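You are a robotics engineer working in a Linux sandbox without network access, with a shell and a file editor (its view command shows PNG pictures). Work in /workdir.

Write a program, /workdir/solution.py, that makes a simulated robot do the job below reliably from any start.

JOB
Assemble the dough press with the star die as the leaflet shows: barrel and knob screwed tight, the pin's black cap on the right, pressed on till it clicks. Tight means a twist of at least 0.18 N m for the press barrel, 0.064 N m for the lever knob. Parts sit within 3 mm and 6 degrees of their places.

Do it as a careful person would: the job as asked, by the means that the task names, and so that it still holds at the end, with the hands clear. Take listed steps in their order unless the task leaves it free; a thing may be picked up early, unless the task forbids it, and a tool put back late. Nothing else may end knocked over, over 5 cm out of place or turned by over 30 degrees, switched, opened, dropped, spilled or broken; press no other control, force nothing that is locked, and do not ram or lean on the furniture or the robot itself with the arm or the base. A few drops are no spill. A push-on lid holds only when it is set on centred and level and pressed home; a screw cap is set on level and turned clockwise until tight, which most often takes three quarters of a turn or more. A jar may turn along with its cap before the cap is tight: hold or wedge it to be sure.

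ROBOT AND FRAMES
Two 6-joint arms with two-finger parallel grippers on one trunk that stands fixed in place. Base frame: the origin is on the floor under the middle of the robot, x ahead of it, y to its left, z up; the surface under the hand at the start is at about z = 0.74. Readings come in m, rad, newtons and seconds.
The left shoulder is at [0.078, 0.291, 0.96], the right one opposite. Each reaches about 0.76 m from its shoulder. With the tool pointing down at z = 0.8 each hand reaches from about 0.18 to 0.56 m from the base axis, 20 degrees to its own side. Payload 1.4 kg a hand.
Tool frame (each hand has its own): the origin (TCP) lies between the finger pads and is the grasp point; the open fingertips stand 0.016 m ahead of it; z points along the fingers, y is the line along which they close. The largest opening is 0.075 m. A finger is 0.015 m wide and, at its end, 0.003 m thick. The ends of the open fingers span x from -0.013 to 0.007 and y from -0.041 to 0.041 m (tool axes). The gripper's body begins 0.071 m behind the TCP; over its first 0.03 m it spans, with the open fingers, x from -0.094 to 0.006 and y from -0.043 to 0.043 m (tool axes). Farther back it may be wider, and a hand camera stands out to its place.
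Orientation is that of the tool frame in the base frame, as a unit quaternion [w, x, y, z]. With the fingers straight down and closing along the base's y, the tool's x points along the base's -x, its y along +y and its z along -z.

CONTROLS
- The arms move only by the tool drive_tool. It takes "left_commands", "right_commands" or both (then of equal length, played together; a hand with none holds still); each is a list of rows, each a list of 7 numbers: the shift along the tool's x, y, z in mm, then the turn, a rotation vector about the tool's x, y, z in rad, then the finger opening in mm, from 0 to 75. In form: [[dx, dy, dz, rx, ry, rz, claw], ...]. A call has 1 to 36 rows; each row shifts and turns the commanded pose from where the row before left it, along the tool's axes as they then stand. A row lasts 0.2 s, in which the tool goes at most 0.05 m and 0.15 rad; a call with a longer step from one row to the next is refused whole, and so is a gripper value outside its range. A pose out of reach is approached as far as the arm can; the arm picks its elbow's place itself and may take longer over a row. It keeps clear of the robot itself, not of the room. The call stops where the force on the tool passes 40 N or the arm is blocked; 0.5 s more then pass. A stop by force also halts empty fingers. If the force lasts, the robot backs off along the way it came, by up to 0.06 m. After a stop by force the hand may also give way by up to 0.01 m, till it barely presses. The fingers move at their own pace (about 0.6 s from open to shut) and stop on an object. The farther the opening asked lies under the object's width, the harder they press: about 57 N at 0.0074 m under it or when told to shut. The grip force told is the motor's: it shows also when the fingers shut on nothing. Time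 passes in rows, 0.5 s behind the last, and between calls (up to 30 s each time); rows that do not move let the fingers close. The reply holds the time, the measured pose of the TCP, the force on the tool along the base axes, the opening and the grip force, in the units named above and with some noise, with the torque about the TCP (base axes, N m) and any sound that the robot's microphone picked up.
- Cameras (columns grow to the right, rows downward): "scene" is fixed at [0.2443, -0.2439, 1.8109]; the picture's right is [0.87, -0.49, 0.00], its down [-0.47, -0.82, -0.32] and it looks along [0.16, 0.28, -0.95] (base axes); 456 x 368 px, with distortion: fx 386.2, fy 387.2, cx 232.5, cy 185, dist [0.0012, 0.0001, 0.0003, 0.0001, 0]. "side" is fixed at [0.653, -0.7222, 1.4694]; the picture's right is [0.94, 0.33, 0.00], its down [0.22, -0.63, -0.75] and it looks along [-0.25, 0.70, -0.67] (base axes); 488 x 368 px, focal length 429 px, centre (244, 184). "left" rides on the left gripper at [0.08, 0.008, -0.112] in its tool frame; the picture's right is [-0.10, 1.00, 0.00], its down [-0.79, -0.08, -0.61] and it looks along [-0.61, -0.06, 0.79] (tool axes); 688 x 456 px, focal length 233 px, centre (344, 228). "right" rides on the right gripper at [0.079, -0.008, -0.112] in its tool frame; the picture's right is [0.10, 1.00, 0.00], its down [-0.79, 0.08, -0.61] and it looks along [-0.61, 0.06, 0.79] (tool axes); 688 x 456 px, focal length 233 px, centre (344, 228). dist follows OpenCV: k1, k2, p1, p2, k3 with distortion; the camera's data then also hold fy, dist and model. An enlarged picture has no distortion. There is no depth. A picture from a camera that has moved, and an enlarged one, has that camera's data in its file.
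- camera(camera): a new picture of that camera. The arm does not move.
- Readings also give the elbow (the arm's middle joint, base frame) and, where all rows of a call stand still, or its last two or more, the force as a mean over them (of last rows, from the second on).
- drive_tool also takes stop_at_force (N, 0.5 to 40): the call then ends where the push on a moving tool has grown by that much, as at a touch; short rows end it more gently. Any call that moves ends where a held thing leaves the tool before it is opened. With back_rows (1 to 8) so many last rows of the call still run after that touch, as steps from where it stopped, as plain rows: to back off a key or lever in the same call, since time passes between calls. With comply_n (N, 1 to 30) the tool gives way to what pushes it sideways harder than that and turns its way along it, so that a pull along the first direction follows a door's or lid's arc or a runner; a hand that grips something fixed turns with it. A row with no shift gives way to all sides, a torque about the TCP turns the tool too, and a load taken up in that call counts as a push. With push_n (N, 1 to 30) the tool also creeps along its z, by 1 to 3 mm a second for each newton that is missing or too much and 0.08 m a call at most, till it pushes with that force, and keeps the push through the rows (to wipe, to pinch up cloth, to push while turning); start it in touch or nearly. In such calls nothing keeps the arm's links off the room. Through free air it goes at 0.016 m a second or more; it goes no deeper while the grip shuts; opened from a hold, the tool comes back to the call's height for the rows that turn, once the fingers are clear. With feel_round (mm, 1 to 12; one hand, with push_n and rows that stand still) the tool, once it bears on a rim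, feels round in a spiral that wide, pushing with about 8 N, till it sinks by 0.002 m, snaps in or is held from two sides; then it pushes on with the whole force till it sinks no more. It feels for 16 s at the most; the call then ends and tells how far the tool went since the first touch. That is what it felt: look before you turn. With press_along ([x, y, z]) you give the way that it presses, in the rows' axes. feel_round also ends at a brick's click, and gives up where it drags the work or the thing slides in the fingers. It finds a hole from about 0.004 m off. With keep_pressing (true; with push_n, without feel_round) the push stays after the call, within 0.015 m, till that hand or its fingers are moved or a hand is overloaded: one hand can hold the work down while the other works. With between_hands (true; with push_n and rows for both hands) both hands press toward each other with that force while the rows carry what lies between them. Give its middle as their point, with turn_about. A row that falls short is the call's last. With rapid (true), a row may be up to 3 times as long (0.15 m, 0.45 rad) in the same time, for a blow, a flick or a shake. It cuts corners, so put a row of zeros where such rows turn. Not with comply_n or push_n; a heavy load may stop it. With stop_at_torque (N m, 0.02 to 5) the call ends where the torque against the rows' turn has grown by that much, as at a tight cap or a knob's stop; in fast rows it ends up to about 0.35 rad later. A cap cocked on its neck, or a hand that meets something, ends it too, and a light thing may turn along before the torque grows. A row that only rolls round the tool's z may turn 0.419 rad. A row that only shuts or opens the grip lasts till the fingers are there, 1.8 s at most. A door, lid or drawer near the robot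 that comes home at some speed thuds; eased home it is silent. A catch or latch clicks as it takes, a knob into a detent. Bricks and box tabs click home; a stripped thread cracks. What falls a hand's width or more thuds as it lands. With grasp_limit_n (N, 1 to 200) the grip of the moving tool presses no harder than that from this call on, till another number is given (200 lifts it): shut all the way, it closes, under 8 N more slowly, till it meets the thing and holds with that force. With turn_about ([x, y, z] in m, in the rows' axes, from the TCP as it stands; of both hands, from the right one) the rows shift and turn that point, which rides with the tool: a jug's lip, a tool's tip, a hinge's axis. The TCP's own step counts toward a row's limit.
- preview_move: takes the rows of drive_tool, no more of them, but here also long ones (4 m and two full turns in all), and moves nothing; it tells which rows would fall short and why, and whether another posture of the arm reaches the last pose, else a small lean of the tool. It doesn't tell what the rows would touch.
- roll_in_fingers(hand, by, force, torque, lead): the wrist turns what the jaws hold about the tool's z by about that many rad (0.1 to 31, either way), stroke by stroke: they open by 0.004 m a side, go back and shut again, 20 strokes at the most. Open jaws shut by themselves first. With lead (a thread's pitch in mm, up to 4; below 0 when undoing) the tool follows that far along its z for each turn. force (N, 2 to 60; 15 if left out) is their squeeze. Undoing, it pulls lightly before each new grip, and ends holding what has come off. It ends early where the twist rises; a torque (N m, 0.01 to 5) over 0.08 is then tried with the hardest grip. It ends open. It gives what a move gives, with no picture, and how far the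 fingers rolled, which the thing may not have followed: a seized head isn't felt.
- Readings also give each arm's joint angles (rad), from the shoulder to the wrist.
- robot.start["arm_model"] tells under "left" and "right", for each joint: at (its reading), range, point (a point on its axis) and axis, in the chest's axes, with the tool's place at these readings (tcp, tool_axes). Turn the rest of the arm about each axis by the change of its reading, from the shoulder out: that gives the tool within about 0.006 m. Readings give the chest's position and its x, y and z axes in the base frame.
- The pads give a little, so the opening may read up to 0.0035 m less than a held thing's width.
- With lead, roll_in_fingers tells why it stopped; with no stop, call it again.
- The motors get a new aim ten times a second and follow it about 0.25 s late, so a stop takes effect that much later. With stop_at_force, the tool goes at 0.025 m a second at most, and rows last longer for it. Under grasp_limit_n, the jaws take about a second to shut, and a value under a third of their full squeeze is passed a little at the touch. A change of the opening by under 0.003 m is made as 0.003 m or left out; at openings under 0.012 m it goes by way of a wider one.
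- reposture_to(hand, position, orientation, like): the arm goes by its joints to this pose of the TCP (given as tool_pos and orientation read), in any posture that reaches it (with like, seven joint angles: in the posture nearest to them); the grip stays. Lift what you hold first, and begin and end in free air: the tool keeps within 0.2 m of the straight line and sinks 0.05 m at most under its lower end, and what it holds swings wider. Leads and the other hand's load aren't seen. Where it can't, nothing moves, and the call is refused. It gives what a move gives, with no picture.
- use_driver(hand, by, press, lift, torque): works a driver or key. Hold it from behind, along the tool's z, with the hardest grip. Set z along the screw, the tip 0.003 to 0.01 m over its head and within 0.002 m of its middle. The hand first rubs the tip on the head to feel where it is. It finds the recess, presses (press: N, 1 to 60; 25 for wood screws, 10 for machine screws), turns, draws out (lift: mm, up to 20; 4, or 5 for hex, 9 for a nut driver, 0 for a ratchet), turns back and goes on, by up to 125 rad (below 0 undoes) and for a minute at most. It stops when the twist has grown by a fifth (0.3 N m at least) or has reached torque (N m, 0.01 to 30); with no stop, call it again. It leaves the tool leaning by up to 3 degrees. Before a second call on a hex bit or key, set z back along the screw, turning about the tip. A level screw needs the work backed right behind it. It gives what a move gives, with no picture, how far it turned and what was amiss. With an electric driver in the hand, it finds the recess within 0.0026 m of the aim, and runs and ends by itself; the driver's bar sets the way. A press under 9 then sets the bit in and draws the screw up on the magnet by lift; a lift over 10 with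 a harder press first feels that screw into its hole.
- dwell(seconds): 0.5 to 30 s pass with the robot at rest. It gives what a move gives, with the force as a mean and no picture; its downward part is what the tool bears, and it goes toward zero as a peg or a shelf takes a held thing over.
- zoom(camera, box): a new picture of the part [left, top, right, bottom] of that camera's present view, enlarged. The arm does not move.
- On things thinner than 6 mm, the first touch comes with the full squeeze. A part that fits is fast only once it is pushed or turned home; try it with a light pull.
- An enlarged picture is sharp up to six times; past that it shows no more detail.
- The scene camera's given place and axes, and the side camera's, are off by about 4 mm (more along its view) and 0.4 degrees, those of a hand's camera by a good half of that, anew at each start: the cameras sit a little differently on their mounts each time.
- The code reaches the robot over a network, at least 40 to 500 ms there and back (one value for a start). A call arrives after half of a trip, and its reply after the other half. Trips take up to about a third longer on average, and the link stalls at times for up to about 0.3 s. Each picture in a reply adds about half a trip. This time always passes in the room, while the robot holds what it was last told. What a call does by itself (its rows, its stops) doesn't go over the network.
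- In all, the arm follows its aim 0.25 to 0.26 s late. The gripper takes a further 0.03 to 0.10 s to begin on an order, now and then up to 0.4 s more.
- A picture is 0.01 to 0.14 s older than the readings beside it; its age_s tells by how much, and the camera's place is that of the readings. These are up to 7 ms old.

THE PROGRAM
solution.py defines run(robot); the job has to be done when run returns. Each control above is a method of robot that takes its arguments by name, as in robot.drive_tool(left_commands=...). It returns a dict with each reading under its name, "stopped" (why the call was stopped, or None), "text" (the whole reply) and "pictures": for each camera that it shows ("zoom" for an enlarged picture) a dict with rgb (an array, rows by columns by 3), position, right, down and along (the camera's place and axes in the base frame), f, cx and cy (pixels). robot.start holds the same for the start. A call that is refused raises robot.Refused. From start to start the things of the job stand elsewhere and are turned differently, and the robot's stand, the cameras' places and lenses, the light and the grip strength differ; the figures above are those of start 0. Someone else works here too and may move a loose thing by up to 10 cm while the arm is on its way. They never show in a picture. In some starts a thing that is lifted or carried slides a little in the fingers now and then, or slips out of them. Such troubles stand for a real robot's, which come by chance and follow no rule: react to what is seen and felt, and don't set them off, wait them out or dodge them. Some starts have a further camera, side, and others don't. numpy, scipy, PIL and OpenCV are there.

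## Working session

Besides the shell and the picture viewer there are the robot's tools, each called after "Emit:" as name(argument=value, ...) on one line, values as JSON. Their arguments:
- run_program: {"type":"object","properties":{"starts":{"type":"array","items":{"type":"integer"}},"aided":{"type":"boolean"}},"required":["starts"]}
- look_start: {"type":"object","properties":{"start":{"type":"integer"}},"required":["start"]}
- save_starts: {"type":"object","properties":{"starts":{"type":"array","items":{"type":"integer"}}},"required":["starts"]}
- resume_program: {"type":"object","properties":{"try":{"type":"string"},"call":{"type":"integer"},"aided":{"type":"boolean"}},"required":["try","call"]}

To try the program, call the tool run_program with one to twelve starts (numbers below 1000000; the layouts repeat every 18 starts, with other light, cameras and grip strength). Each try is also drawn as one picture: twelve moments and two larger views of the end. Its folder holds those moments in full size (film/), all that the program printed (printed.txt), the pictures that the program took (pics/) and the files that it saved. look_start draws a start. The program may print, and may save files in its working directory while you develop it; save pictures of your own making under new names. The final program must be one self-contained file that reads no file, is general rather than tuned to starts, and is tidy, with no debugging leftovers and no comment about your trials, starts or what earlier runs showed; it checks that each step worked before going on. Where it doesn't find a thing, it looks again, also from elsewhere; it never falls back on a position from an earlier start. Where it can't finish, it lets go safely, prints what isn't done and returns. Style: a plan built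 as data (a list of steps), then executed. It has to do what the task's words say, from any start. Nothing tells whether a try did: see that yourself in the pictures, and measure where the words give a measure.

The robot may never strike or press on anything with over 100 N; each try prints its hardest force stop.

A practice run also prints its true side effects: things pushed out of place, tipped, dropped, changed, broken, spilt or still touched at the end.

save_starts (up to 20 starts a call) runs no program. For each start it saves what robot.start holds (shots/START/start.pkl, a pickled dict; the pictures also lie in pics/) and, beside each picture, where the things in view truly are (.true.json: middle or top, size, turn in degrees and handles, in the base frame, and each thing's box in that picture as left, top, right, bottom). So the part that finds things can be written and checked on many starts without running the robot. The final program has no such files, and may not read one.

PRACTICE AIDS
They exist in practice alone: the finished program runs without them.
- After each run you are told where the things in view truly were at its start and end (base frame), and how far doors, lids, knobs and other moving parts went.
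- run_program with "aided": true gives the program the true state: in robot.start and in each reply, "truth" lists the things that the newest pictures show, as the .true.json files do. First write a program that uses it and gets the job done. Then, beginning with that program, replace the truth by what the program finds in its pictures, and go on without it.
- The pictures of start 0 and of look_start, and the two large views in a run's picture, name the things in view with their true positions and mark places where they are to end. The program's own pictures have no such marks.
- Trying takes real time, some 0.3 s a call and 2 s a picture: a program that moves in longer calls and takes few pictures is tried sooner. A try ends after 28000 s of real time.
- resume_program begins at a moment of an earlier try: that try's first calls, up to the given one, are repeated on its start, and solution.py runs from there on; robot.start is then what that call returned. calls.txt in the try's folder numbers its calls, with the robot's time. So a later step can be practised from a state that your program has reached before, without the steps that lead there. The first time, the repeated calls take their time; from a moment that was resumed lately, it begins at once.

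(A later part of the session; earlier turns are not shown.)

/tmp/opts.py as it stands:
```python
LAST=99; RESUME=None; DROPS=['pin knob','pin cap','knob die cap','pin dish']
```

```bash
cd /workdir; cat src/j_handle.py src/k_stand.py
```

```text
# ---------------------------------------------------------------- taking parts and putting them down

def approach(cell, arm, tool):
    """Travels to a pose near the work, to which the hand will also withdraw."""
    cell.travel(arm, tool)
    arm.exit = tool[:3, 3]


def withdraw(cell, arm):
    """Gets a hand free of the work; the fingers open unless they carry a part."""
    if not arm.part and arm.claw != arm.opening:
        before = arm.gap
        cell.set_claw(arm, arm.opening)
        if before < arm.gap < arm.opening - 3:  # They are wedged in something, which they would take along.
            arm.opening = (before + arm.gap) / 2 + 1
            cell.set_claw(arm, arm.opening)
    place, arm.exit = arm.exit, None
    if place is not None:
        cell.move(arm, arm.line(pose(arm.tool[:3, :3], place), 12))


def let_go(cell, arm, opening):
    cell.relax(arm)
    arm.part, arm.load, arm.opening = None, None, opening
    withdraw(cell, arm)


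def holds_width(arm, width):
    return abs(arm.gap - width + 1) < 4.5


def straddle(cell, arm, tool):
    """Leads the open fingers round a thing: first into its middle plane, then along that."""
    before = backed(tool, (arm.tool - tool)[:3, 3])
    if np.linalg.norm((before - tool)[:3, 3]) > 12 and np.linalg.norm((before - arm.tool)[:3, 3]) > 3:
        cell.settle(arm, before, 3.0)
    cell.settle(arm, tool)


def close_on(cell, arm, name, relative, see, squeeze=None):
    """Leads the open fingers onto a thing and shuts them; see tells its pose, which is checked again at the last."""
    handling, at = HANDLING[name], see()
    for _ in range(3):
        straddle(cell, arm, at @ relative)
        at = see()
        if np.linalg.norm((at @ relative - arm.tool)[:3, 3]) < 3:
            break
    if np.linalg.norm((at @ relative - arm.tool)[:3, 3]) > 6:
        raise Trouble(f"the fingers do not get round the {name}")
    arm.opening = arm.claw
    cell.set_claw(arm, 0.0, grasp_limit_n=squeeze or handling.squeeze)
    if not holds_width(arm, handling.widths).any():
        raise Trouble(f"the fingers missed the {name}")
    return at


def take_on(arm, name, hold, at, relative):
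    """Notes that the fingers, meant to be at a pose relative to a thing, have shut on it and drawn it to their middle."""
    held = invert(arm.tool) @ at
    arm.part, arm.hold, arm.load = name, hold, Body(SHAPES[name], shift(y=-(held @ relative)[1, 3]) @ held)


def check_load(cell, arm, may_be_hidden=False):
    if not holds_width(arm, HANDLING[arm.part].widths[arm.hold]) or not (cell.see_load(arm) or may_be_hidden):
        raise Trouble(f"the {arm.part} is not seen in the fingers")


def pick(cell, haul):
    arm, name, handling = haul.arm, haul.name, HANDLING[haul.name]
    relative = invert(cell.loose[name]) @ haul.start
    arm.claw = arm.opening = haul.gap
    approach(cell, arm, backed(haul.start, handling.lift * EZ))
    take_on(arm, name, haul.hold, close_on(cell, arm, name, relative, lambda: cell.see_loose(arm, name)), relative)
    del cell.loose[name]
    arm.exit = None
    cell.move(arm, arm.line(shift(z=handling.lift) @ arm.tool, 5 if name == "pin" else 12))
    check_load(cell, arm)


def upright_on(at, target):
    """A round part's pose moved onto a target with the least turning."""
    return pose(swing(at[:3, 2], target[:3, 2])[:3, :3] @ at[:3, :3], target[:3, 3])


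def tool_for(arm, target):
    """The tool pose that brings the held part to a pose."""
    if arm.part != "lever":
        target = upright_on(arm.tool @ arm.load.at, target)
    return target @ invert(arm.load.at)


def put_down(cell, haul):
    arm, name = haul.arm, haul.name
    approach(cell, arm, backed(haul.end, HOVER * EZ))
    cell.see_load(arm)
    tool = tool_for(arm, haul.rest.at)
    if np.linalg.norm(rotvec(invert(haul.end) @ tool)) > 20 * DEG:  # The part has turned farther than the hand has room to.
        tool = shift(z=max(TABLE_Z - carry(haul.end, arm.load.corners())[:, 2].min(), 0)) @ haul.end
    cell.settle(arm, shift(z=4) @ tool, within=2)
    cell.glide(arm, shift(z=-1.5) @ tool, 2, free=False)
    cell.loose[name] = haul.rest.settled
    let_go(cell, arm, HANDLING[name].wide)
    with suppress(Trouble):  # One that has rolled off is sought again when it is needed.
        cell.see_loose(arm, name)


def find(cell, name):
    """Makes sure that a part's place is known, and notes what else has been moved."""
    if not cell.holder(name):
        Scan(cell).update()
    if not cell.knows(name) or not cell.knows("stand"):
        survey(cell, ["stand", name])
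    if name in cell.unsure and name in TOPPLED and name in cell.loose:
        examine(cell, name)


def set_aside(cell, name):
    find(cell, name)
    haul = planned(f"put the {name} aside", lambda: plan_haul(cell, name) or plan_haul(cell, name, rests=PROPPED.get(name)))
    if not cell.holder(name):
        pick(cell, haul)
    put_down(cell, haul)


def empty_hands(cell):
    """Puts down what the hands hold, as far as there is a way to."""
    for arm in cell.arms.values():
        if arm.part:
            with suppress(NoWay):
                set_aside(cell, arm.part)


def fetch(cell, name, seat, back, **options):
    """Brings a part to where it stands back from its seat (both in the stand's frame); returns the arm that has it."""
    def plan():
        return plan_haul(cell, name, stances_at_stand(cell, name, seat, back, HANDLING[name].slack, without=[name], **options))

    for _ in range(5):
        find(cell, name)
        haul = planned(f"take the {name}", plan)
        arm = haul.arm
        allowed_for = arm.part and is_askew(arm)
        if not arm.part:
            pick(cell, haul)
            if is_askew(arm):
                continue
        if haul.rest:
            put_down(cell, haul)
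            continue
        approach(cell, arm, shift(*cell.stand[:3, :3] @ back) @ haul.end)
        check_load(cell, arm)
        if allowed_for or not is_askew(arm):
            return arm
    raise Trouble(f"the {name} could not be fetched")


def align(cell, arm, seat):
    """Brings the held part to a pose in the stand's frame by sight; returns the stand's pose as this hand sees it."""
    for _ in range(4):
        stand = cell.see_stand(arm)
        check_load(cell, arm)
        goal = tool_for(arm, stand @ seat)
        if np.linalg.norm(carry(arm.tool - goal, arm.tip)) < 4:
            break
        cell.settle(arm, goal, 2.0, arm.tip)
    return stand


# ---------------------------------------------------------------- measuring the hands, and setting the stand right

def measure_hand(cell, arm):
    """A hand looks at the stand from postures that differ widely, until it finds it where it expects it."""
    tools, joints = viewpoints(cell, arm, carry(cell.stand, (0, 10, 70)))
    if not len(tools):
        return
    taken = [np.median(joints, 0) + 0.1 * cell.troubles * cell.random.normal(size=6)]
    for count, choose in enumerate([np.argmin] + [np.argmax] * 5):
        index = choose(cdist(joints, taken).min(1))
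        taken.append(joints[index])
        cell.travel(arm, tools[index])
        expected = invert(cell.stand) @ arm.tool
        found = invert(cell.see_stand(arm, widely=True)) @ arm.tool
        if count >= 2 and np.linalg.norm((found - expected)[:3, 3]) < 5:
            break


def calibrate(cell):
    """Measures both hands against the stand, and once more if that has been moved meanwhile."""
    at = cell.stand
    for _ in range(2):
        cell.calibration.begin(at)
        for arm in cell.arms.values():
            measure_hand(cell, arm)
        clear_hands(cell)
        before, at = at, Scan(cell).locate("stand")
        if at is None or is_near("stand", at, before):
            return


STAND_LIFT, STAND_WEIGHT, STAND_MIDDLE = 14.0, 3.5, np.array([0, 28, 45])


def placing(at):
    return np.array([at[0, 3], at[1, 3], yaw_of(at)])


def awkwardness(places):
    """How ill a place of the stand (x, y, yaw) suits the left hand with the pin and the right one with the post."""
    x, y, yaw = np.moveaxis(places, -1, 0)
    turned = wrap(yaw + 105 * DEG) / DEG
    return ((x - 470) / 65) ** 2 + ((y - 45) / 100) ** 2 + (turned / np.where(turned > 0, 11, 18)) ** 2


def discomfort(cell, places):
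    """The awkwardness of some places of the stand, with more where it crowds tall things or has them before its front."""
    cost = awkwardness(places)
    for name, weight in (("pin", 2.0), ("barrel", 0.8), ("piston", 0.5)):
        if name in cell.loose:
            middle = Body(SHAPES[name], cell.loose[name]).corners().mean(0)
            x, y = np.moveaxis(middle[:2] - places[..., :2], -1, 0)
            cos, sin = np.cos(places[..., 2]), np.sin(places[..., 2])
            for spot, radius in (((0, -160), 110), ((0, 60), 150)):
                cost = cost + 3 * weight * np.maximum(1 - np.hypot(cos * x + sin * y - spot[0], cos * y - sin * x - spot[1]) / radius, 0)
    return cost


def footprint_gaps(places, points):
    """The free space between the stand's base at some places and the nearest of some points."""
    x, y = np.moveaxis(points[:, :2] - places[..., None, :2], -1, 0)
    cos, sin = np.cos(places[..., 2:]), np.sin(places[..., 2:])
    across, along = np.abs(cos * x + sin * y) - BASE_HALF[0], np.abs(cos * y - sin * x) - BASE_HALF[1]
    return (np.hypot(np.maximum(across, 0), np.maximum(along, 0)) + np.minimum(np.maximum(across, along), 0)).min(-1)


def ground_plan(body):
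    return np.unique((body.balls()[:, :2] / 8).round(), axis=0) * 8


def works_with_stand_at(cell, place, plan):
    now = cell.calibration.state[42:].copy()
    cell.calibration.state[42:] = place
    works = bool(plan())
    cell.calibration.state[42:] = now
    return works


def is_cut_off(cell, name, place):
    """Whether a loose part can be taken now, but not with the stand at another place."""
    def can_take():
        return pick_stances(cell, name).marks.max() > 0.3

    return can_take() and not works_with_stand_at(cell, place, can_take)


def stand_routes(cell, plan):
    """Ways to shift the stand just above the table, the best first, each with the loose parts that are in its way.

    Given a planning function, they end only where that finds a way.
    """
    start = placing(cell.stand)
    plans = {name: ground_plan(Body(SHAPES[name], at)) for name, at in cell.loose.items() if name != "pin" or at[2, 2] < 0.9}
    movable = {name: points for name, points in plans.items() if name in SEATS}
    rim = GRID[(cell.inland > 0) & (cell.inland <= 5)][::4]
    fixed = np.concatenate([points for name, points in plans.items() if name not in SEATS] + [rim[:, :2]]
                           + [ground_plan(body) for body in cell.clutter] + [np.c_[cell.backdrop.foot, GRID[0, :, 1]][::3]])
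    fixed = fixed[np.linalg.norm(fixed - start[:2], axis=1) < 420]

    def costs(paths):
        def short(points):
            gaps = footprint_gaps(paths, points)
            least = min(footprint_gaps(start, points) - 1, 12)
            return np.maximum(np.maximum(least - gaps.min(1), 24 - gaps[:, -1]), 0)

        blocking = {name: short(points) > 0 for name, points in movable.items()}
        length = np.linalg.norm(np.diff(paths, axis=1) * [1, 1, 100], axis=2).sum(1)
        return discomfort(cell, paths[:, -1]) + 0.4 * short(fixed) + sum(blocking.values()) + 0.002 * length, blocking

    goals = np.array(list(itertools.product(range(430, 521, 10), range(-50, 121, 10), np.arange(-113, -100, 4) * DEG)))
    goals = goals[np.argsort(costs(goals[:, None])[0])]
    goals = itertools.islice((goal for goal in goals[:600:13] if works_with_stand_at(cell, goal, plan)), 4) if plan else goals[:60:3]
    routes = []
    for goal in goals:
        turned = wrap(goal[2] - start[2])
        for angle in [turned, turned - 2 * np.pi * np.sign(turned)] if abs(turned) > 2.2 else [turned]:
            paths = swerving_paths(cell, start, np.r_[goal[:2], start[2] + angle])
            cost, blocking = costs(paths)
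            best = cost.argmin()
            routes.append((cost[best], paths[best], [name for name in blocking if blocking[name][best]]))
    return sorted(routes, key=lambda route: route[0])


def swerving_paths(cell, start, goal, count=120):
    """Random paths between two places of the stand: a shift, a shift with the turn, and another shift."""
    knots = start + np.sort(cell.random.random((count, 2, 1)), 1) * (goal - start)
    knots += cell.random.normal(0, 45, (count, 1, 3)) + cell.random.normal(0, 15, (count, 2, 3))
    knots[0], knots[..., 2] = (start, goal), (start[2], goal[2])
    corners = np.broadcast_arrays(start, knots[:, 0], knots[:, 1], goal)
    pieces = [np.linspace(a, b, steps + 1, axis=1)[:, 1:] for a, b, steps in zip(corners, corners[1:], (4, 14, 4))]
    return np.concatenate([corners[0][:, None]] + pieces, 1)


def first_leg(cell, path):
    """The arm, the hold and the piece of a path with which the fewest and easiest carries of the stand begin."""
    handling = HANDLING["stand"]
    tools = np.array([on_table(*place) for place in path])[None] @ handling.holds[:, None]
    back, riders = -handling.lift * tools[..., :3, 2].reshape(-1, 3), [Body(SHAPES[name], at) for name, at in cell.mounted.items()]
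    hands = np.concatenate([carry_balls(handling.holds @ shift(z=-z), hand_balls(handling.wide)) for z in (0, handling.lift / 2)], 1)
    free = np.array([all(rider.gaps(hand).min() > 4 for rider in riders) for hand in hands])
    marks = np.concatenate([rate_stances(cell, arm, tools, back, handling.wide, ["stand", *cell.mounted], len(path))
                            * free[:, None] * (not arm.part) for arm in cell.arms.values()])
    dislike, effort, leg = np.tile(handling.dislike, 2), np.zeros(len(path)), None
    for first in range(len(path) - 2, -1, -1):
        worst = np.minimum.accumulate(marks[:, first:], 1)[:, 1:]
        efforts = np.where(worst > 0.4, 2 - worst + dislike[:, None] + effort[first + 1:], np.inf)
        effort[first], leg = efforts.min(), np.unravel_index(efforts.argmin(), efforts.shape)
    if np.isinf(effort[0]):
        return None
    arm, hold = divmod(leg[0], len(handling.holds))
    return list(cell.arms.values())[arm], hold, path[:leg[1] + 2]


def carry_stand(cell, arm, hold, path):
    handling = HANDLING["stand"]
    relative = handling.holds[hold]
    arm.claw = arm.opening = handling.wide
    approach(cell, arm, cell.stand @ relative @ shift(z=-handling.lift))
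    at = close_on(cell, arm, "stand", relative, lambda: cell.see_stand(arm))
    take_on(arm, "stand", hold, at, relative)
    grip = invert(at) @ arm.tool @ shift(y=-(invert(at @ relative) @ arm.tool)[1, 3])
    lifted = arm.joints_for(np.array([shift(z=STAND_LIFT) @ on_table(*place) @ grip for place in path]))
    landed = arm.joints_for(on_table(*path[-1]) @ grip)
    postures = np.r_[eased(arm.hand, np.r_[[arm.joints], lifted[:1]], 5), eased(arm.hand, lifted, 11),
                     eased(arm.hand, np.r_[lifted[-1:], [landed]], 4)]
    bearing = np.array([arm.strain(joints, STAND_WEIGHT * EZ, carry(invert(grip), STAND_MIDDLE)) for joints in postures])
    bearing[[0, 1, -2, -1]] *= [[0.3], [0.7], [0.5], [0]]
    stopped = cell.drive({arm: arm.lead(postures)[0][1:] + bearing})
    now = arm.tool @ invert(grip)
    cell.calibration.set_stand(on_table(*placing(now)), 6.0)
    if "lever" in cell.mounted and "pin" not in cell.mounted:
        cell.doubted.add("lever")
    arm.exit = carry(arm.tool, -handling.lift * EZ)
    let_go(cell, arm, handling.wide)
    if stopped:
        raise Trouble(f"the {arm.hand} arm was stopped: {stopped}")
    cell.see_stand(arm)


def place_stand(cell, plan=None, bearable=1.0):
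    """Turns and shifts the stand to where both hands can work on it, and where a planning function finds a way."""
    for _ in range(10):
        find(cell, "stand")
        now = discomfort(cell, placing(cell.stand)) if not plan or plan() else np.inf
        routes = stand_routes(cell, plan) if now > bearable else []
        if not routes or now < min(discomfort(cell, routes[0][1][-1]) + 0.5, routes[0][0] + 1):
            return
        legs = ((first_leg(cell, path), path, blocking) for _, path, blocking in routes[:8])
        leg, path, blocking = next((found for found in legs if found[0]), (None, None, None))
        holding = any(arm.part for arm in cell.arms.values())
        if leg is None and not holding:
            raise Trouble("no way to carry the stand")
        if leg:
            blocking += [name for name in SEATS if name in cell.loose and is_cut_off(cell, name, path[-1])]
        if holding and (leg is None or blocking):
            empty_hands(cell)
        elif blocking:
            clear_away(cell, blocking[0], [Body(SHAPES["stand"][:1], on_table(*place)) for place in path[::2]])
        else:
            carry_stand(cell, *leg)
    raise Trouble("the stand does not get to a good place")


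def clear_away(cell, name, spaces):
    cell.reserved = spaces
    try:
        set_aside(cell, name)
    finally:
        cell.reserved = []


def make_room(cell, plan):
    """Moves whatever keeps a planning function from finding a way: a held part, a loose one or the stand."""
    empty_hands(cell)
    if plan():
        return
    for name, at in [(name, at) for name, at in cell.loose.items() if name in SEATS]:
        cell.loose[name] = shift(z=-1000) @ at
        helps = plan()
        cell.loose[name] = at
        if helps:
            clear_away(cell, name, [Body([Turned("white", [(0, 0), (70, 0), (70, 60), (0, 60)])], on_table(*at[:2, 3]))])
            return
    place_stand(cell, plan)
```

```bash
cd /workdir; cat src/l_steps.py
```

```text
# ---------------------------------------------------------------- fitting parts

def standoff(arm, seat):
    """How far the held part still stands back from a seat along its axis."""
    return carry(invert(seat) @ arm.tool, arm.tip)[2]


def slide(cell, arm, target, pace=2.0):
    """Takes the held part straight toward a pose, in or near touch."""
    cell.glide(arm, tool_for(arm, target), pace, arm.tip, free=False)
    cell.calibration.doubt_stand(0.7)


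def wiggle(cell, arm, target, radius=3.0):
    """Presses the held part toward a pose while its foot is urged round in a circle."""
    angles = np.linspace(0, 3 * np.pi, 16)
    sizes = radius * np.minimum(np.sin(angles / 3) * 3, 1)
    tools = [tool_for(arm, target @ shift(r * np.cos(a), r * np.sin(a))) for r, a in zip(sizes, angles)]
    cell.move(arm, arm.joints_for(np.array(tools)))
    cell.calibration.doubt_stand(0.7)


SEARCH = [(0, 0), (0, 0)] + [(r * np.cos(a), r * np.sin(a)) for r, a in zip([1.6] * 4 + [2.8] * 6, np.arange(10) * 2.4)]


def line_up(cell, arm, seat, x, y, clear):
    """Brings the held part's foot just before a mouth that lies clear mm back from its seat. Returns the seat as seen."""
    found = align(cell, arm, seat @ shift(x, y, clear + 6)) @ seat
    cell.settle(arm, tool_for(arm, found @ shift(x, y, clear + 3)), 1.3, arm.tip)
    return found


def enter(cell, arm, seat, clear, depth=7.0):
    """Leads the held part's foot into a mouth, seeking it if need be. Returns the seat as seen."""
    for x, y in SEARCH:
        found = line_up(cell, arm, seat, x, y, clear)
        for _ in range(2):
            slide(cell, arm, found @ shift(x, y, clear - depth))
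            if standoff(arm, found) < clear - depth / 2:
                return found @ shift(x / 2, y / 2)
        cell.glide(arm, tool_for(arm, found @ shift(z=clear + 6)), about=arm.tip)
    raise Trouble(f"the {arm.part} does not go in")


def bottom(cell, arm, seat, beyond=3.0):
    """Slides the held part on toward a place beyond its seat; False if it sticks well before."""
    for _ in range(4):
        before = standoff(arm, seat)
        slide(cell, arm, seat @ shift(z=-beyond), 3.0 if before > 15 else 2.0)
        if standoff(arm, seat) + beyond < 4 or before - standoff(arm, seat) < 0.7:
            break
    return standoff(arm, seat) + beyond < 8


def mount(cell, arm, at):
    """Leaves the held part on the stand."""
    cell.mounted[arm.part] = at
    let_go(cell, arm, HANDLING[arm.part].slack)


def look_from(cell, place, way):
    """Takes an idle hand to a fresh spot from which it sees a place on the stand from about one way; returns its arm."""
    target, views = carry(cell.stand, place), []
    for arm in cell.arms.values():
        tools = viewpoints(cell, arm, target, (70, 110, 150))[0] if not arm.part and not arm.engaged else []
        for tool in tools:
            sight, now = ((at @ arm.mount)[:3, 3] - target for at in (tool, arm.tool))
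            stale = angle_between(sight, now) < 12 * DEG
            views.append((angle_between(sight, cell.stand[:3, :3] @ way) + np.linalg.norm(sight) / 500 + stale, arm, tool))
    if not views:
        raise Trouble("no way to look at the press")
    _, arm, tool = views[np.argmin([view[0] for view in views] + 0.1 * cell.troubles * cell.random.random(len(views)))]
    cell.travel(arm, tool)
    return arm


SEEN_FROM = {"dish": (0.6, -1, 0.7), "die": (0.3, -1, 1.2), "barrel": (0.5, -1, 1), "piston": (0.5, -1, 1),
             "lever": (-1, -0.5, 1), "pin": (-0.5, -1, 1.2), "cap": (0.5, -1, 1.2), "knob": (-1, -0.5, 0.6)}


def inspect(cell, name, arm=None, fits=lambda off: True, way=None):
    """Looks how a part sits, first with this arm as it stands. Returns the arm, and the part's pose relative to its seat.

    One that does not fit counts as loose again, and one that is not seen as lost.
    """
    expected, seen = cell.mounted[name], False
    for looser in (0, 0, 4)[arm is None:]:
        arm = arm or look_from(cell, Body(SHAPES[name], expected).corners().mean(0), way or SEEN_FROM[name])
        cell.mounted[name] = expected
        seen = cell.see_mounted(arm, name, cell.see_stand(arm), looser=looser)
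        off = invert(SEATS[name]) @ cell.mounted[name]
        if seen and fits(off):
            return arm, off
        arm = None
    at = cell.mounted.pop(name)
    if seen:
        cell.loose[name] = cell.stand @ at
    raise Trouble(f"the {name} does not sit right")


def within(across, low, high, tilt=4.0):
    """A test for a part's pose relative to its seat."""
    return lambda off: np.hypot(*off[:2, 3]) < across and low < off[2, 3] < high and angle_between(off[:3, 2], EZ) < tilt * DEG


def drop_in(cell, name, clear, depth=7.0, hover=20.0, rest=0.0, beyond=3.0):
    """Sets a round part into or onto the mouth that is clear mm above where it comes to rest."""
    arm, seat = None, SEATS[name] @ shift(z=rest)
    if name not in cell.mounted:
        arm = fetch(cell, name, seat, (clear + hover) * EZ)
        found = enter(cell, arm, seat, clear, depth)
        if not bottom(cell, arm, found, beyond):
            wiggle(cell, arm, found @ shift(z=max(standoff(arm, found) - 8, -beyond)), 2.0)
            if not bottom(cell, arm, found, beyond):
                raise Trouble(f"the {name} sticks on its way in")
        mount(cell, arm, seat)
    inspect(cell, name, arm, within(2.5, rest - 3.5, rest + (2.2 if rest == 0 else 3.5)))


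def nudge(cell, name, face, beyond):
    """Pushes a part home along the stand's y, with the fingertips on its face and their aim some mm beyond."""
    start, end = shift(y=min((cell.mounted[name] - SEATS[name])[1, 3], 0)) @ SEATS[name] @ face, SEATS[name] @ face
    arm, relative = best_stance(cell, f"push the {name}", "nudge", end, (start - end)[:3, 3] - 9 * EY, 0, without=[name])
    arm.claw = arm.opening = 0.0
    approach(cell, arm, cell.stand @ shift(0, -14, 20) @ start @ relative)
    stand = cell.see_stand(arm)
    cell.settle(arm, stand @ shift(y=-8) @ start @ relative)
    cell.mounted[name] = SEATS[name]
    cell.glide(arm, stand @ shift(y=-6) @ end @ relative, 5, free=False)
    for _ in range(2):
        cell.glide(arm, stand @ shift(y=beyond) @ end @ relative, 2, free=False)
    cell.calibration.doubt_stand(1.5)
    arm.exit = (stand @ shift(0, -35, 20) @ end @ relative)[:3, 3]
    withdraw(cell, arm)
    return arm


def slide_dish(cell):
    arm, start = None, shift(0, -68, BASE_TOP)
    if "dish" not in cell.mounted:
        arm = fetch(cell, "dish", start, 35 * EZ)
        bottom(cell, arm, align(cell, arm, shift(z=7) @ start) @ start, 1.5)
        mount(cell, arm, start)
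    for least in (0.3, -0.5, -1.0, -1.8):
        if inspect(cell, "dish", arm, lambda off: abs(off[0, 3]) < 7 and within(90, -3, 3)(off))[1][1, 3] > least:
            return
        arm = nudge(cell, "dish", shift(y=-27), 5.5)
    raise Trouble("the dish does not reach its stop")


def lies_in_slot(off):
    return within(12, -3, 3)(off) and off[1, 1] > 0.99 and abs(carry(off, 72 * EY)[2]) < 2


def lay_lever(cell):
    """Lowers the lever into the slot and slides it against the slot's end, where the holes line up."""
    arm, short = None, SEATS["lever"] @ shift(y=-4)
    if "lever" not in cell.mounted:
        arm = fetch(cell, "lever", short, 45 * EZ)
        slide(cell, arm, enter(cell, arm, short, 25, 9) @ shift(z=8), 3)
        found = cell.see_stand(arm) @ short
        check_load(cell, arm)
        slide(cell, arm, found @ shift(z=0.5))
        for _ in range(2):
            slide(cell, arm, found @ shift(y=8))
        mount(cell, arm, SEATS["lever"])
    for least in (np.inf if "lever" in cell.doubted else -0.4, -0.4, -1.0, -1.5):
        if inspect(cell, "lever", arm, lies_in_slot)[1][1, 3] > least:
            return
        arm = nudge(cell, "lever", shift(y=-84), 4.0)
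    raise Trouble("the lever does not reach the end of the slot")


def straining(arm, posture, force, about=(0, 0, 0)):
    """Aims that lead softly to where the arm, held at a posture, exerts a force."""
    strain = arm.strain(posture, force, about)
    return np.linspace(arm.aim, posture + strain + arm.lag.at(np.sign(strain) * (np.abs(strain) > 0.004) * 0.7), 4)[1:]


BESIDE_POST = np.array([45.0, 0, 25])


def post_stance(cell):
    return best_stance(cell, "hold the post", "post", UPRIGHT, BESIDE_POST, HANDLING["post"].wide, hand="right")


def hold_post(cell):
    """The right hand takes the post from the right and leans on it."""
    arm, relative = post_stance(cell)
    arm.claw = arm.opening = HANDLING["post"].wide
    approach(cell, arm, cell.stand @ shift(*BESIDE_POST) @ relative)
    stand = cell.see_stand(arm)
    close_on(cell, arm, "post", relative, lambda: stand)
    cell.drive({arm: straining(arm, arm.joints, -8 * EZ)})
    cell.calibration.doubt_stand(2)
    return arm


def advance_pin(cell, arm):
    """Pushes the pin through the post and the lever step by step, till the fingertips are at the post."""
    seat, stalls = SEATS["pin"], 0
    found, best = line_up(cell, arm, seat, 0, 0, PIN_SHAFT), PIN_SHAFT
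    while stalls < (len(SEARCH) if best > PIN_SHAFT - 6 else 4):
        x, y = SEARCH[stalls]
        before = standoff(arm, found)
        target = found @ shift(x, y, max(before - 11, 1))
        slide(cell, arm, target)
        if before - standoff(arm, found) < 5 and before > 12:
            wiggle(cell, arm, found @ shift(z=standoff(arm, found) - 7))
        found = cell.see_stand(arm) @ seat
        check_load(cell, arm, may_be_hidden=standoff(arm, found) < 30)
        now = standoff(arm, found)
        if now < 6.5 or 0 < before - now < 1 and now < 11:
            return now
        if now < best - 2.5:
            best, stalls = now, 0
        elif before - now < 3:
            stalls += 1
            cell.glide(arm, tool_for(arm, found @ shift(*SEARCH[stalls % len(SEARCH)], now + 5)), about=arm.tip, free=False)
    cell.doubted.add("lever")
    raise Trouble("the pin does not go through")


def insert_pin(cell):
    arm = None
    if "pin" not in cell.mounted:
        if cell.holder("pin") is not cell.arms["right"]:
            post_stance(cell)
        arm = fetch(cell, "pin", shift(-3) @ SEATS["pin"], -66 * EX, hand="left")
        helper = hold_post(cell)
        mount_at = SEATS["pin"] @ shift(z=advance_pin(cell, arm))
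        arm.exit = arm.tool[:3, 3] - 26 * cell.stand[:3, 0]
        mount(cell, arm, mount_at)
        let_go(cell, helper, helper.opening)
    seat_pin(cell, arm, 10.0)


FINGER_EDGE = np.array([5.5, 0, 16])


def lean_on_pin(cell, arm, tool):
    for _ in range(2):
        cell.glide(arm, tool, 2, FINGER_EDGE, free=False)
    cell.relax(arm)
    cell.calibration.doubt_stand(1.5)


def touch_pin(cell):
    """The left fingertips push the pin's head against the post and stay on it. Returns the arm."""
    seat = SEATS["pin"]
    out = max((invert(seat) @ cell.mounted["pin"])[2, 3], 0)
    arm, relative = best_stance(cell, "press on the pin", "press", seat, -(22 + out) * EX, 0, without=["pin"], hand="left")
    arm.claw = arm.opening = 0.0
    approach(cell, arm, cell.stand @ shift(-22 - out) @ seat @ relative)
    found = cell.see_stand(arm) @ seat
    cell.settle(arm, found @ shift(z=out + 6) @ relative, about=FINGER_EDGE)
    lean_on_pin(cell, arm, found @ shift(z=-2.5) @ relative)
    cell.mounted["pin"] = seat
    return arm


def seat_pin(cell, arm=None, bearable=1.5):
    """Pushes the pin on until its head is near enough to the post."""
    for _ in range(3):
        arm, off = inspect(cell, "pin", arm, within(4, -3, 42, 8))
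        if off[2, 3] < bearable:
            return
        arm = touch_pin(cell)
        withdraw(cell, arm)
    raise Trouble("the pin's head stands off")


def start_cap(cell, right, left):
    """Slides the cap over the pin's tip. Where it misses, the pin and the left fingertips give way before it."""
    clear, touching = PIN_SHAFT - 2 * POST_HALF, left.tool
    for x, y in SEARCH:
        found = line_up(cell, right, SEATS["cap"], x, y, clear)
        slide(cell, right, found @ shift(x, y, 2))
        if standoff(right, found) + carry(touching - left.tool, FINGER_EDGE) @ found[:3, 2] < 7:
            slide(cell, right, found @ shift(z=-1))
            cell.relax(right)
            return
        cell.glide(right, tool_for(right, found @ shift(z=clear + 6)), about=right.tip, free=False)
        lean_on_pin(cell, left, shift(*found[:3, 2]) @ touching)
    raise Trouble("the cap does not go onto the pin")


def squeeze(cell, left, right, tip):
    """Both hands press toward each other along the pin, harder and harder, till it clicks or one of them slides off."""
    axis, presses = cell.stand[:3, 0], [(left, left.joints, FINGER_EDGE, 1), (right, right.joints, tip, -1)]
    for force in (3, 6, 9, 12, 15, 18, 21, 23):
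        stopped = cell.drive({arm: straining(arm, posture, sign * force * axis, about) for arm, posture, about, sign in presses})
        drifts = [carry(tool_at(arm.hand, arm.joints) - tool_at(arm.hand, posture), about) for arm, posture, about, _ in presses]
        if heard_click(cell) or stopped or np.linalg.norm(np.cross(drifts, axis), axis=1).max() > 7:
            break
    cell.drive({arm: np.linspace(arm.aim, posture + arm.lag.at(0), 7)[1:] for arm, posture, _, _ in presses})
    cell.calibration.doubt_stand(2)


def press_cap(cell):
    """The right hand presses the cap onto the pin, against the left one on its head."""
    seat, slack, cell.heard = SEATS["cap"], HANDLING["cap"].slack, ""
    if "cap" in cell.mounted:
        right, relative = best_stance(cell, "take the cap", "cap", shift(3) @ seat, 28 * EX, slack, without=["cap"], hand="right")
        right.claw = right.opening = slack
        approach(cell, right, cell.stand @ shift(31) @ seat @ relative)
        left = touch_pin(cell)
        found = cell.see_stand(right) @ shift(3) @ seat
        close_on(cell, right, "cap", relative, lambda: found)
        tip = invert(relative)[:3, 3]
    else:
        right = fetch(cell, "cap", shift(3) @ seat, 28 * EX, hand="right")
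        left = touch_pin(cell)
        start_cap(cell, right, left)
        tip, cell.mounted["cap"], right.opening = right.tip, seat, slack
        right.part, right.load = None, None
    squeeze(cell, left, right, tip)
    for arm in (right, left):
        withdraw(cell, arm)
    if not heard_click(cell):
        inspect(cell, "cap", right, within(3, -3, 12, 10))
        raise Trouble("the cap did not click")


def heard_click(cell):
    return any(word in line for line in cell.heard.splitlines() if "heard" in line for word in ("snap", "click"))


# ---------------------------------------------------------------- screwing

class Thread:
    """How a part is screwed on: the squeeze and the push (N), the twist that counts as tight (N m) and the most strokes."""

    def __init__(self, squeeze, push, twist, strokes):
        self.squeeze, self.push, self.twist, self.strokes = squeeze, push, twist, strokes


# The turn in one row: while a part is still high on its thread, when it is nearly down, and once it has become stiff.
BRISK, STEADY, SLOW = 0.11, 0.07, 0.035
THREADS = {"barrel": Thread(25, 8, 0.27, 16), "knob": Thread(20, 4, 0.15, 34)}


def stroke_plan(cell, name):
    """The arm, its tool pose relative to a part and the angle of the longest easy clockwise stroke."""
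    handling, at, best = HANDLING[name], cell.stand @ shift(*cell.mounted[name][:3, 3]), (0, None)
    tools = at @ ROLLS[None] @ handling.holds[:, None]
    for arm in (arm for arm in cell.arms.values() if not arm.part):
        marks = rate_stances(cell, arm, tools, 12 * EZ, handling.slack, [name])
        marks *= 1 - 0.05 * min(cell.troubles, 4) * cell.random.random((len(marks), 1))
        starts = rate_stances(cell, arm, tools, HOVER * EZ, handling.slack, [name]) * sight_of_stand(cell, arm, tools)
        for count in range(4, 12):
            runs = np.min([starts] + [np.roll(marks, -i, 1) for i in range(count)], 0)
            runs = np.where(runs > 0, runs + 0.05 * count - 2 * handling.dislike[:, None], 0)
            hold, first = np.unravel_index(runs.argmax(), runs.shape)
            if runs.max() > best[0]:
                best = runs.max(), (arm, invert(at) @ tools[hold, first], (count - 1) * 15 * DEG)
    return best[1]


def arc(arm, at, relative, start, end, step):
    """Postures that take the tool round an upright axis, clockwise for growing angles."""
    angles = np.linspace(start, end, int(abs(end - start) / step) + 2)[1:]
    return arm.joints_for(at @ turns(EZ, -angles) @ relative)


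def stroke(cell, arm, at, span, thread, step=STEADY):
    """Turns the gripped part about the upright axis of a pose and presses it down.

    Returns the angle turned, and whether the twist has risen to the tight one.
    """
    relative, about, stiff = invert(at) @ arm.tool, carry(invert(arm.tool), at[:3, 3]), False
    marks = np.linspace(0, span, 2 if step == BRISK else 4)
    for start, end in zip(marks, marks[1:]):
        path = arc(arm, at, relative, start, end, step)
        aims = arm.lead(path)[0] + [arm.strain(joints, -thread.push * EZ, about) for joints in np.r_[[arm.joints], path]]
        if start == 0:
            cell.drive({arm: np.linspace(arm.aim, aims[0], 4)[1:]})
            easy = arm.torque[2]
        stopped = cell.drive({arm: aims[1:]}, stop_at_torque=thread.twist)
        if stopped and "torque" not in stopped:
            raise Trouble(f"the {arm.hand} arm was stopped: {stopped}")
        stiff = bool(stopped) or arm.torque[2] - easy > thread.twist + 0.05
        if stiff:
            break
    cell.relax(arm)
    cell.calibration.doubt_stand(2.5)
    return -yaw_of(invert(at) @ arm.tool @ invert(relative)), stiff


def seat_of(cell, name):
    """Where a part belongs in the stand's frame; the knob follows the lever, which has some play."""
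    return shift(*carry(cell.mounted["lever"], STUD)) if name == "knob" else SEATS[name]


def see_threaded(cell, arm, name):
    """The pose of a part on its thread as this hand sees it, and its height over its seat."""
    view = cell.look(arm, [Body(SHAPES[part], cell.stand @ at) for part, at in [("stand", UPRIGHT), *cell.mounted.items()]])
    stand, height = cell.see_stand(arm, view), (cell.mounted[name] - seat_of(cell, name))[2, 3]
    if name == "knob":
        cell.see_mounted(arm, "lever", stand, view)
    seat = seat_of(cell, name)
    cell.mounted[name] = seat @ shift(z=height)
    if not (height > 3 and cell.see_mounted(arm, name, stand, view) or cell.see_mounted(arm, name, stand)):
        withdraw(cell, arm)
        inspect(cell, name, None, within(9, -5, 16, 8))
        raise Trouble(f"the {name} is not seen between the fingers")
    return stand @ shift(*cell.mounted[name][:3, 3]), (cell.mounted[name] - seat)[2, 3]


def screw_tight(cell, name):
    """Turns a part stroke by stroke till it is down and a fresh stroke meets the tight twist at once."""
    thread, at = THREADS[name], cell.stand @ shift(*cell.mounted[name][:3, 3])
    arm, relative, span = planned(f"turn the {name}", lambda: stroke_plan(cell, name))
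    arm.claw = arm.opening = HANDLING[name].slack
    approach(cell, arm, backed(at @ relative, HOVER * EZ))
    stiff = False
    for _ in range(thread.strokes):
        at, height = see_threaded(cell, arm, name)
        if np.linalg.norm((at @ relative - arm.tool)[:3, 3]) > 1.5:
            straddle(cell, arm, at @ relative)
        cell.set_claw(arm, 0.0, grasp_limit_n=thread.squeeze)
        if not holds_width(arm, HANDLING[name].widths).any():
            raise Trouble(f"the fingers missed the {name}")
        angle, stiff = stroke(cell, arm, at, span, thread, SLOW if stiff else STEADY if height < 2.3 else BRISK)
        arm.exit = arm.tool[:3, 3] + 30 * EZ
        if stiff and angle < 20 * DEG and height < 2.5:
            withdraw(cell, arm)
            return
        cell.set_claw(arm, arm.opening)
        cell.move(arm, arc(arm, at, relative, angle, 0, 0.12), free=True)
    raise Trouble(f"the {name} does not get tight")


def start_knob(cell):
    """Sets the knob on the stud and gives it a first turn before letting go, so that it cannot topple."""
    arm = None
    if "knob" not in cell.mounted:
        arm = fetch(cell, "knob", seat_of(cell, "knob") @ shift(z=4), 30 * EZ, sweep=8)
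        align(cell, arm, seat_of(cell, "knob") @ shift(z=22))
        cell.see_mounted(arm, "lever", cell.see_stand(arm))
        seat = seat_of(cell, "knob")
        bottom(cell, arm, enter(cell, arm, seat @ shift(z=4), 6.7, 4))
        cell.relax(arm)
        stroke(cell, arm, pose(None, carry(arm.tool, arm.tip)), 120 * DEG, THREADS["knob"])
        arm.exit = arm.tool[:3, 3] + 30 * EZ
        mount(cell, arm, seat @ shift(z=7))
    inspect(cell, "knob", arm, within(9, -4, 12, 6))


def centre_lever(cell):
    """Swings the lever by its knob to the middle of its play."""
    for _ in range(4):
        if abs(carry(inspect(cell, "lever", way=(0, -0.6, 1))[1], STUD)[0]) < 1.7:
            return
        handling, cell.mounted["knob"] = HANDLING["knob"], seat_of(cell, "knob")
        arm, relative = best_stance(cell, "take the knob", "knob", cell.mounted["knob"], 25 * EZ, handling.slack, without=["knob"])
        arm.claw = arm.opening = handling.slack
        approach(cell, arm, cell.stand @ shift(z=25) @ cell.mounted["knob"] @ relative)
        close_on(cell, arm, "knob", relative, lambda: see_threaded(cell, arm, "knob")[0], 15.0)
        for _ in range(5):
            x, y, _ = cell.mounted["knob"][:3, 3] - PIVOT
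            if abs(x) < 0.7:
                break
            hinge = cell.stand @ shift(*PIVOT)
            cell.glide(arm, hinge @ turn(EZ, (x + np.sign(x)) / y) @ invert(hinge) @ arm.tool, 2, free=False)
            cell.calibration.doubt_stand(1.5)
            see_threaded(cell, arm, "knob")
        let_go(cell, arm, handling.slack)
    raise Trouble("the lever does not stay in the middle")
```

```bash
cd /workdir; cat src/m_plan.py; cat tools/dev.sh; cat tools/build.py
```

```text
# ---------------------------------------------------------------- the plan

def clear_hands(cell):
    for arm in cell.arms.values():
        cell.rest(arm, PARKED)


def find_parts(cell):
    if not all(map(cell.knows, RESTS)):
        Scan(cell).update()
    if not all(map(cell.knows, SEATS)):
        survey(cell, ["stand", *SEATS])


# What each step does, the part that it fits, and how.
PLAN = [
    ("find the stand", None, survey, dict(wanted=["stand"])),
    ("measure the hands against the stand", None, calibrate, {}),
    ("find the parts", None, find_parts, {}),
    ("set the stand where both hands reach it", None, place_stand, {}),
    ("slide the dish under the shelf", "dish", slide_dish, {}),
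    ("lay the star die on the neck", "die", drop_in, dict(name="die", clear=7, depth=6.5, hover=24)),
    ("set the barrel on the neck", "barrel", drop_in, dict(name="barrel", clear=12.2, rest=6.8)),
    ("screw the barrel tight", "barrel", screw_tight, dict(name="barrel")),
    ("put the piston in the barrel", "piston", drop_in, dict(name="piston", clear=51, depth=8, hover=18, beyond=-2)),
    ("lay the lever in the slot", "lever", lay_lever, {}),
    ("push the pin in from the left", "pin", insert_pin, {}),
    ("press the cap on from the right till it clicks", "cap", press_cap, {}),
    ("set the knob on the stud", "knob", start_knob, {}),
    ("screw the knob tight", "knob", screw_tight, dict(name="knob")),
    ("centre the lever", "lever", centre_lever, {}),
    ("push the pin's head home", "pin", seat_pin, {}),
    ("see that the dish is still at its stop", "dish", slide_dish, {}),
    ("take the hands clear", None, clear_hands, {}),
]
TRIES = 7


def get_free(cell):
    """Takes both hands out of the work; a part that is still in the fingers stays there."""
    for arm in cell.arms.values():
        if arm.part and not holds_width(arm, HANDLING[arm.part].widths[arm.hold]):
            arm.part, arm.load = None, None
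        try:
            cell.relax(arm)
            withdraw(cell, arm)
        except Trouble as trouble:
            print(f"while withdrawing: {trouble}")


def give_up(cell):
    for cell.troubles in range(3):
        try:
            get_free(cell)
            empty_hands(cell)
            return clear_hands(cell)
        except (Trouble, cell.robot.Refused) as trouble:
            print(f"while letting go: {trouble}")


def recover(cell, trouble):
    get_free(cell)
    survey(cell, ["stand"])
    if isinstance(trouble, NoWay):
        make_room(cell, trouble.plan)
        return
    if cell.troubles in (2, 4):
        empty_hands(cell)
    if cell.mounted and cell.troubles % 2:
        place_stand(cell, bearable=5.0)


def undone(cell, step):
    """The steps before this one whose part has come off again or is in doubt."""
    return [i for i, (_, part, _, _) in enumerate(PLAN[:step]) if part and (part not in cell.mounted or part in cell.doubted)]


def run(robot):
    cell, troubles, todo, setback = Cell(robot), [0] * len(PLAN), list(range(len(PLAN))), None
    while todo and troubles[todo[0]] < TRIES:
        cell.troubles = troubles[todo[0]]
        try:
            if setback:
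                recover(cell, setback)
                todo = sorted({*undone(cell, todo[0]), *todo})
            words, part, action, options = PLAN[todo[0]]
            action(cell, **options)
            print(f"done: {words}")
            cell.doubted.discard(part)
            todo, setback = todo[1:], None
        except (Trouble, robot.Refused) as trouble:
            print(f"trouble with '{PLAN[todo[0]][0]}': {trouble}")
            troubles[todo[0]] += 1
            todo, setback = sorted({*undone(cell, todo[0]), *todo}), trouble
    if todo:
        give_up(cell)
        print("not done: " + "; ".join(PLAN[i][0] for i in todo))
#!/bin/bash
# dev.sh LAST [checkpoint]
cd /workdir; r=None; [ -n "$2" ] && r="'/workdir/runs/$2'"
echo "LAST=$1; RESUME=$r" > /tmp/opts.py
python3 tools/build.py /tmp/opts.py exp/wrap.py && cd /tmp && python3 -c "import sys; sys.path.insert(0,'/workdir'); sys.dont_write_bytecode=True; import solution"
import sys,glob
# build.py [extra files...]  -> solution.py ; "only=abc" limits the parts
only=[a[5:] for a in sys.argv[1:] if a.startswith('only=')]
out=[a[4:] for a in sys.argv[1:] if a.startswith('out=')]
parts=sorted(glob.glob('/workdir/src/?_*.py'))
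if only: parts=[p for p in parts if p.split('/')[-1][0] in only[0]]
txt=''.join(open(p).read() for p in parts)
for f in sys.argv[1:]:
    if '=' not in f: txt+='\n\n'+open(f).read()
open(out[0] if out else '/workdir/solution.py','w').write(txt)
```

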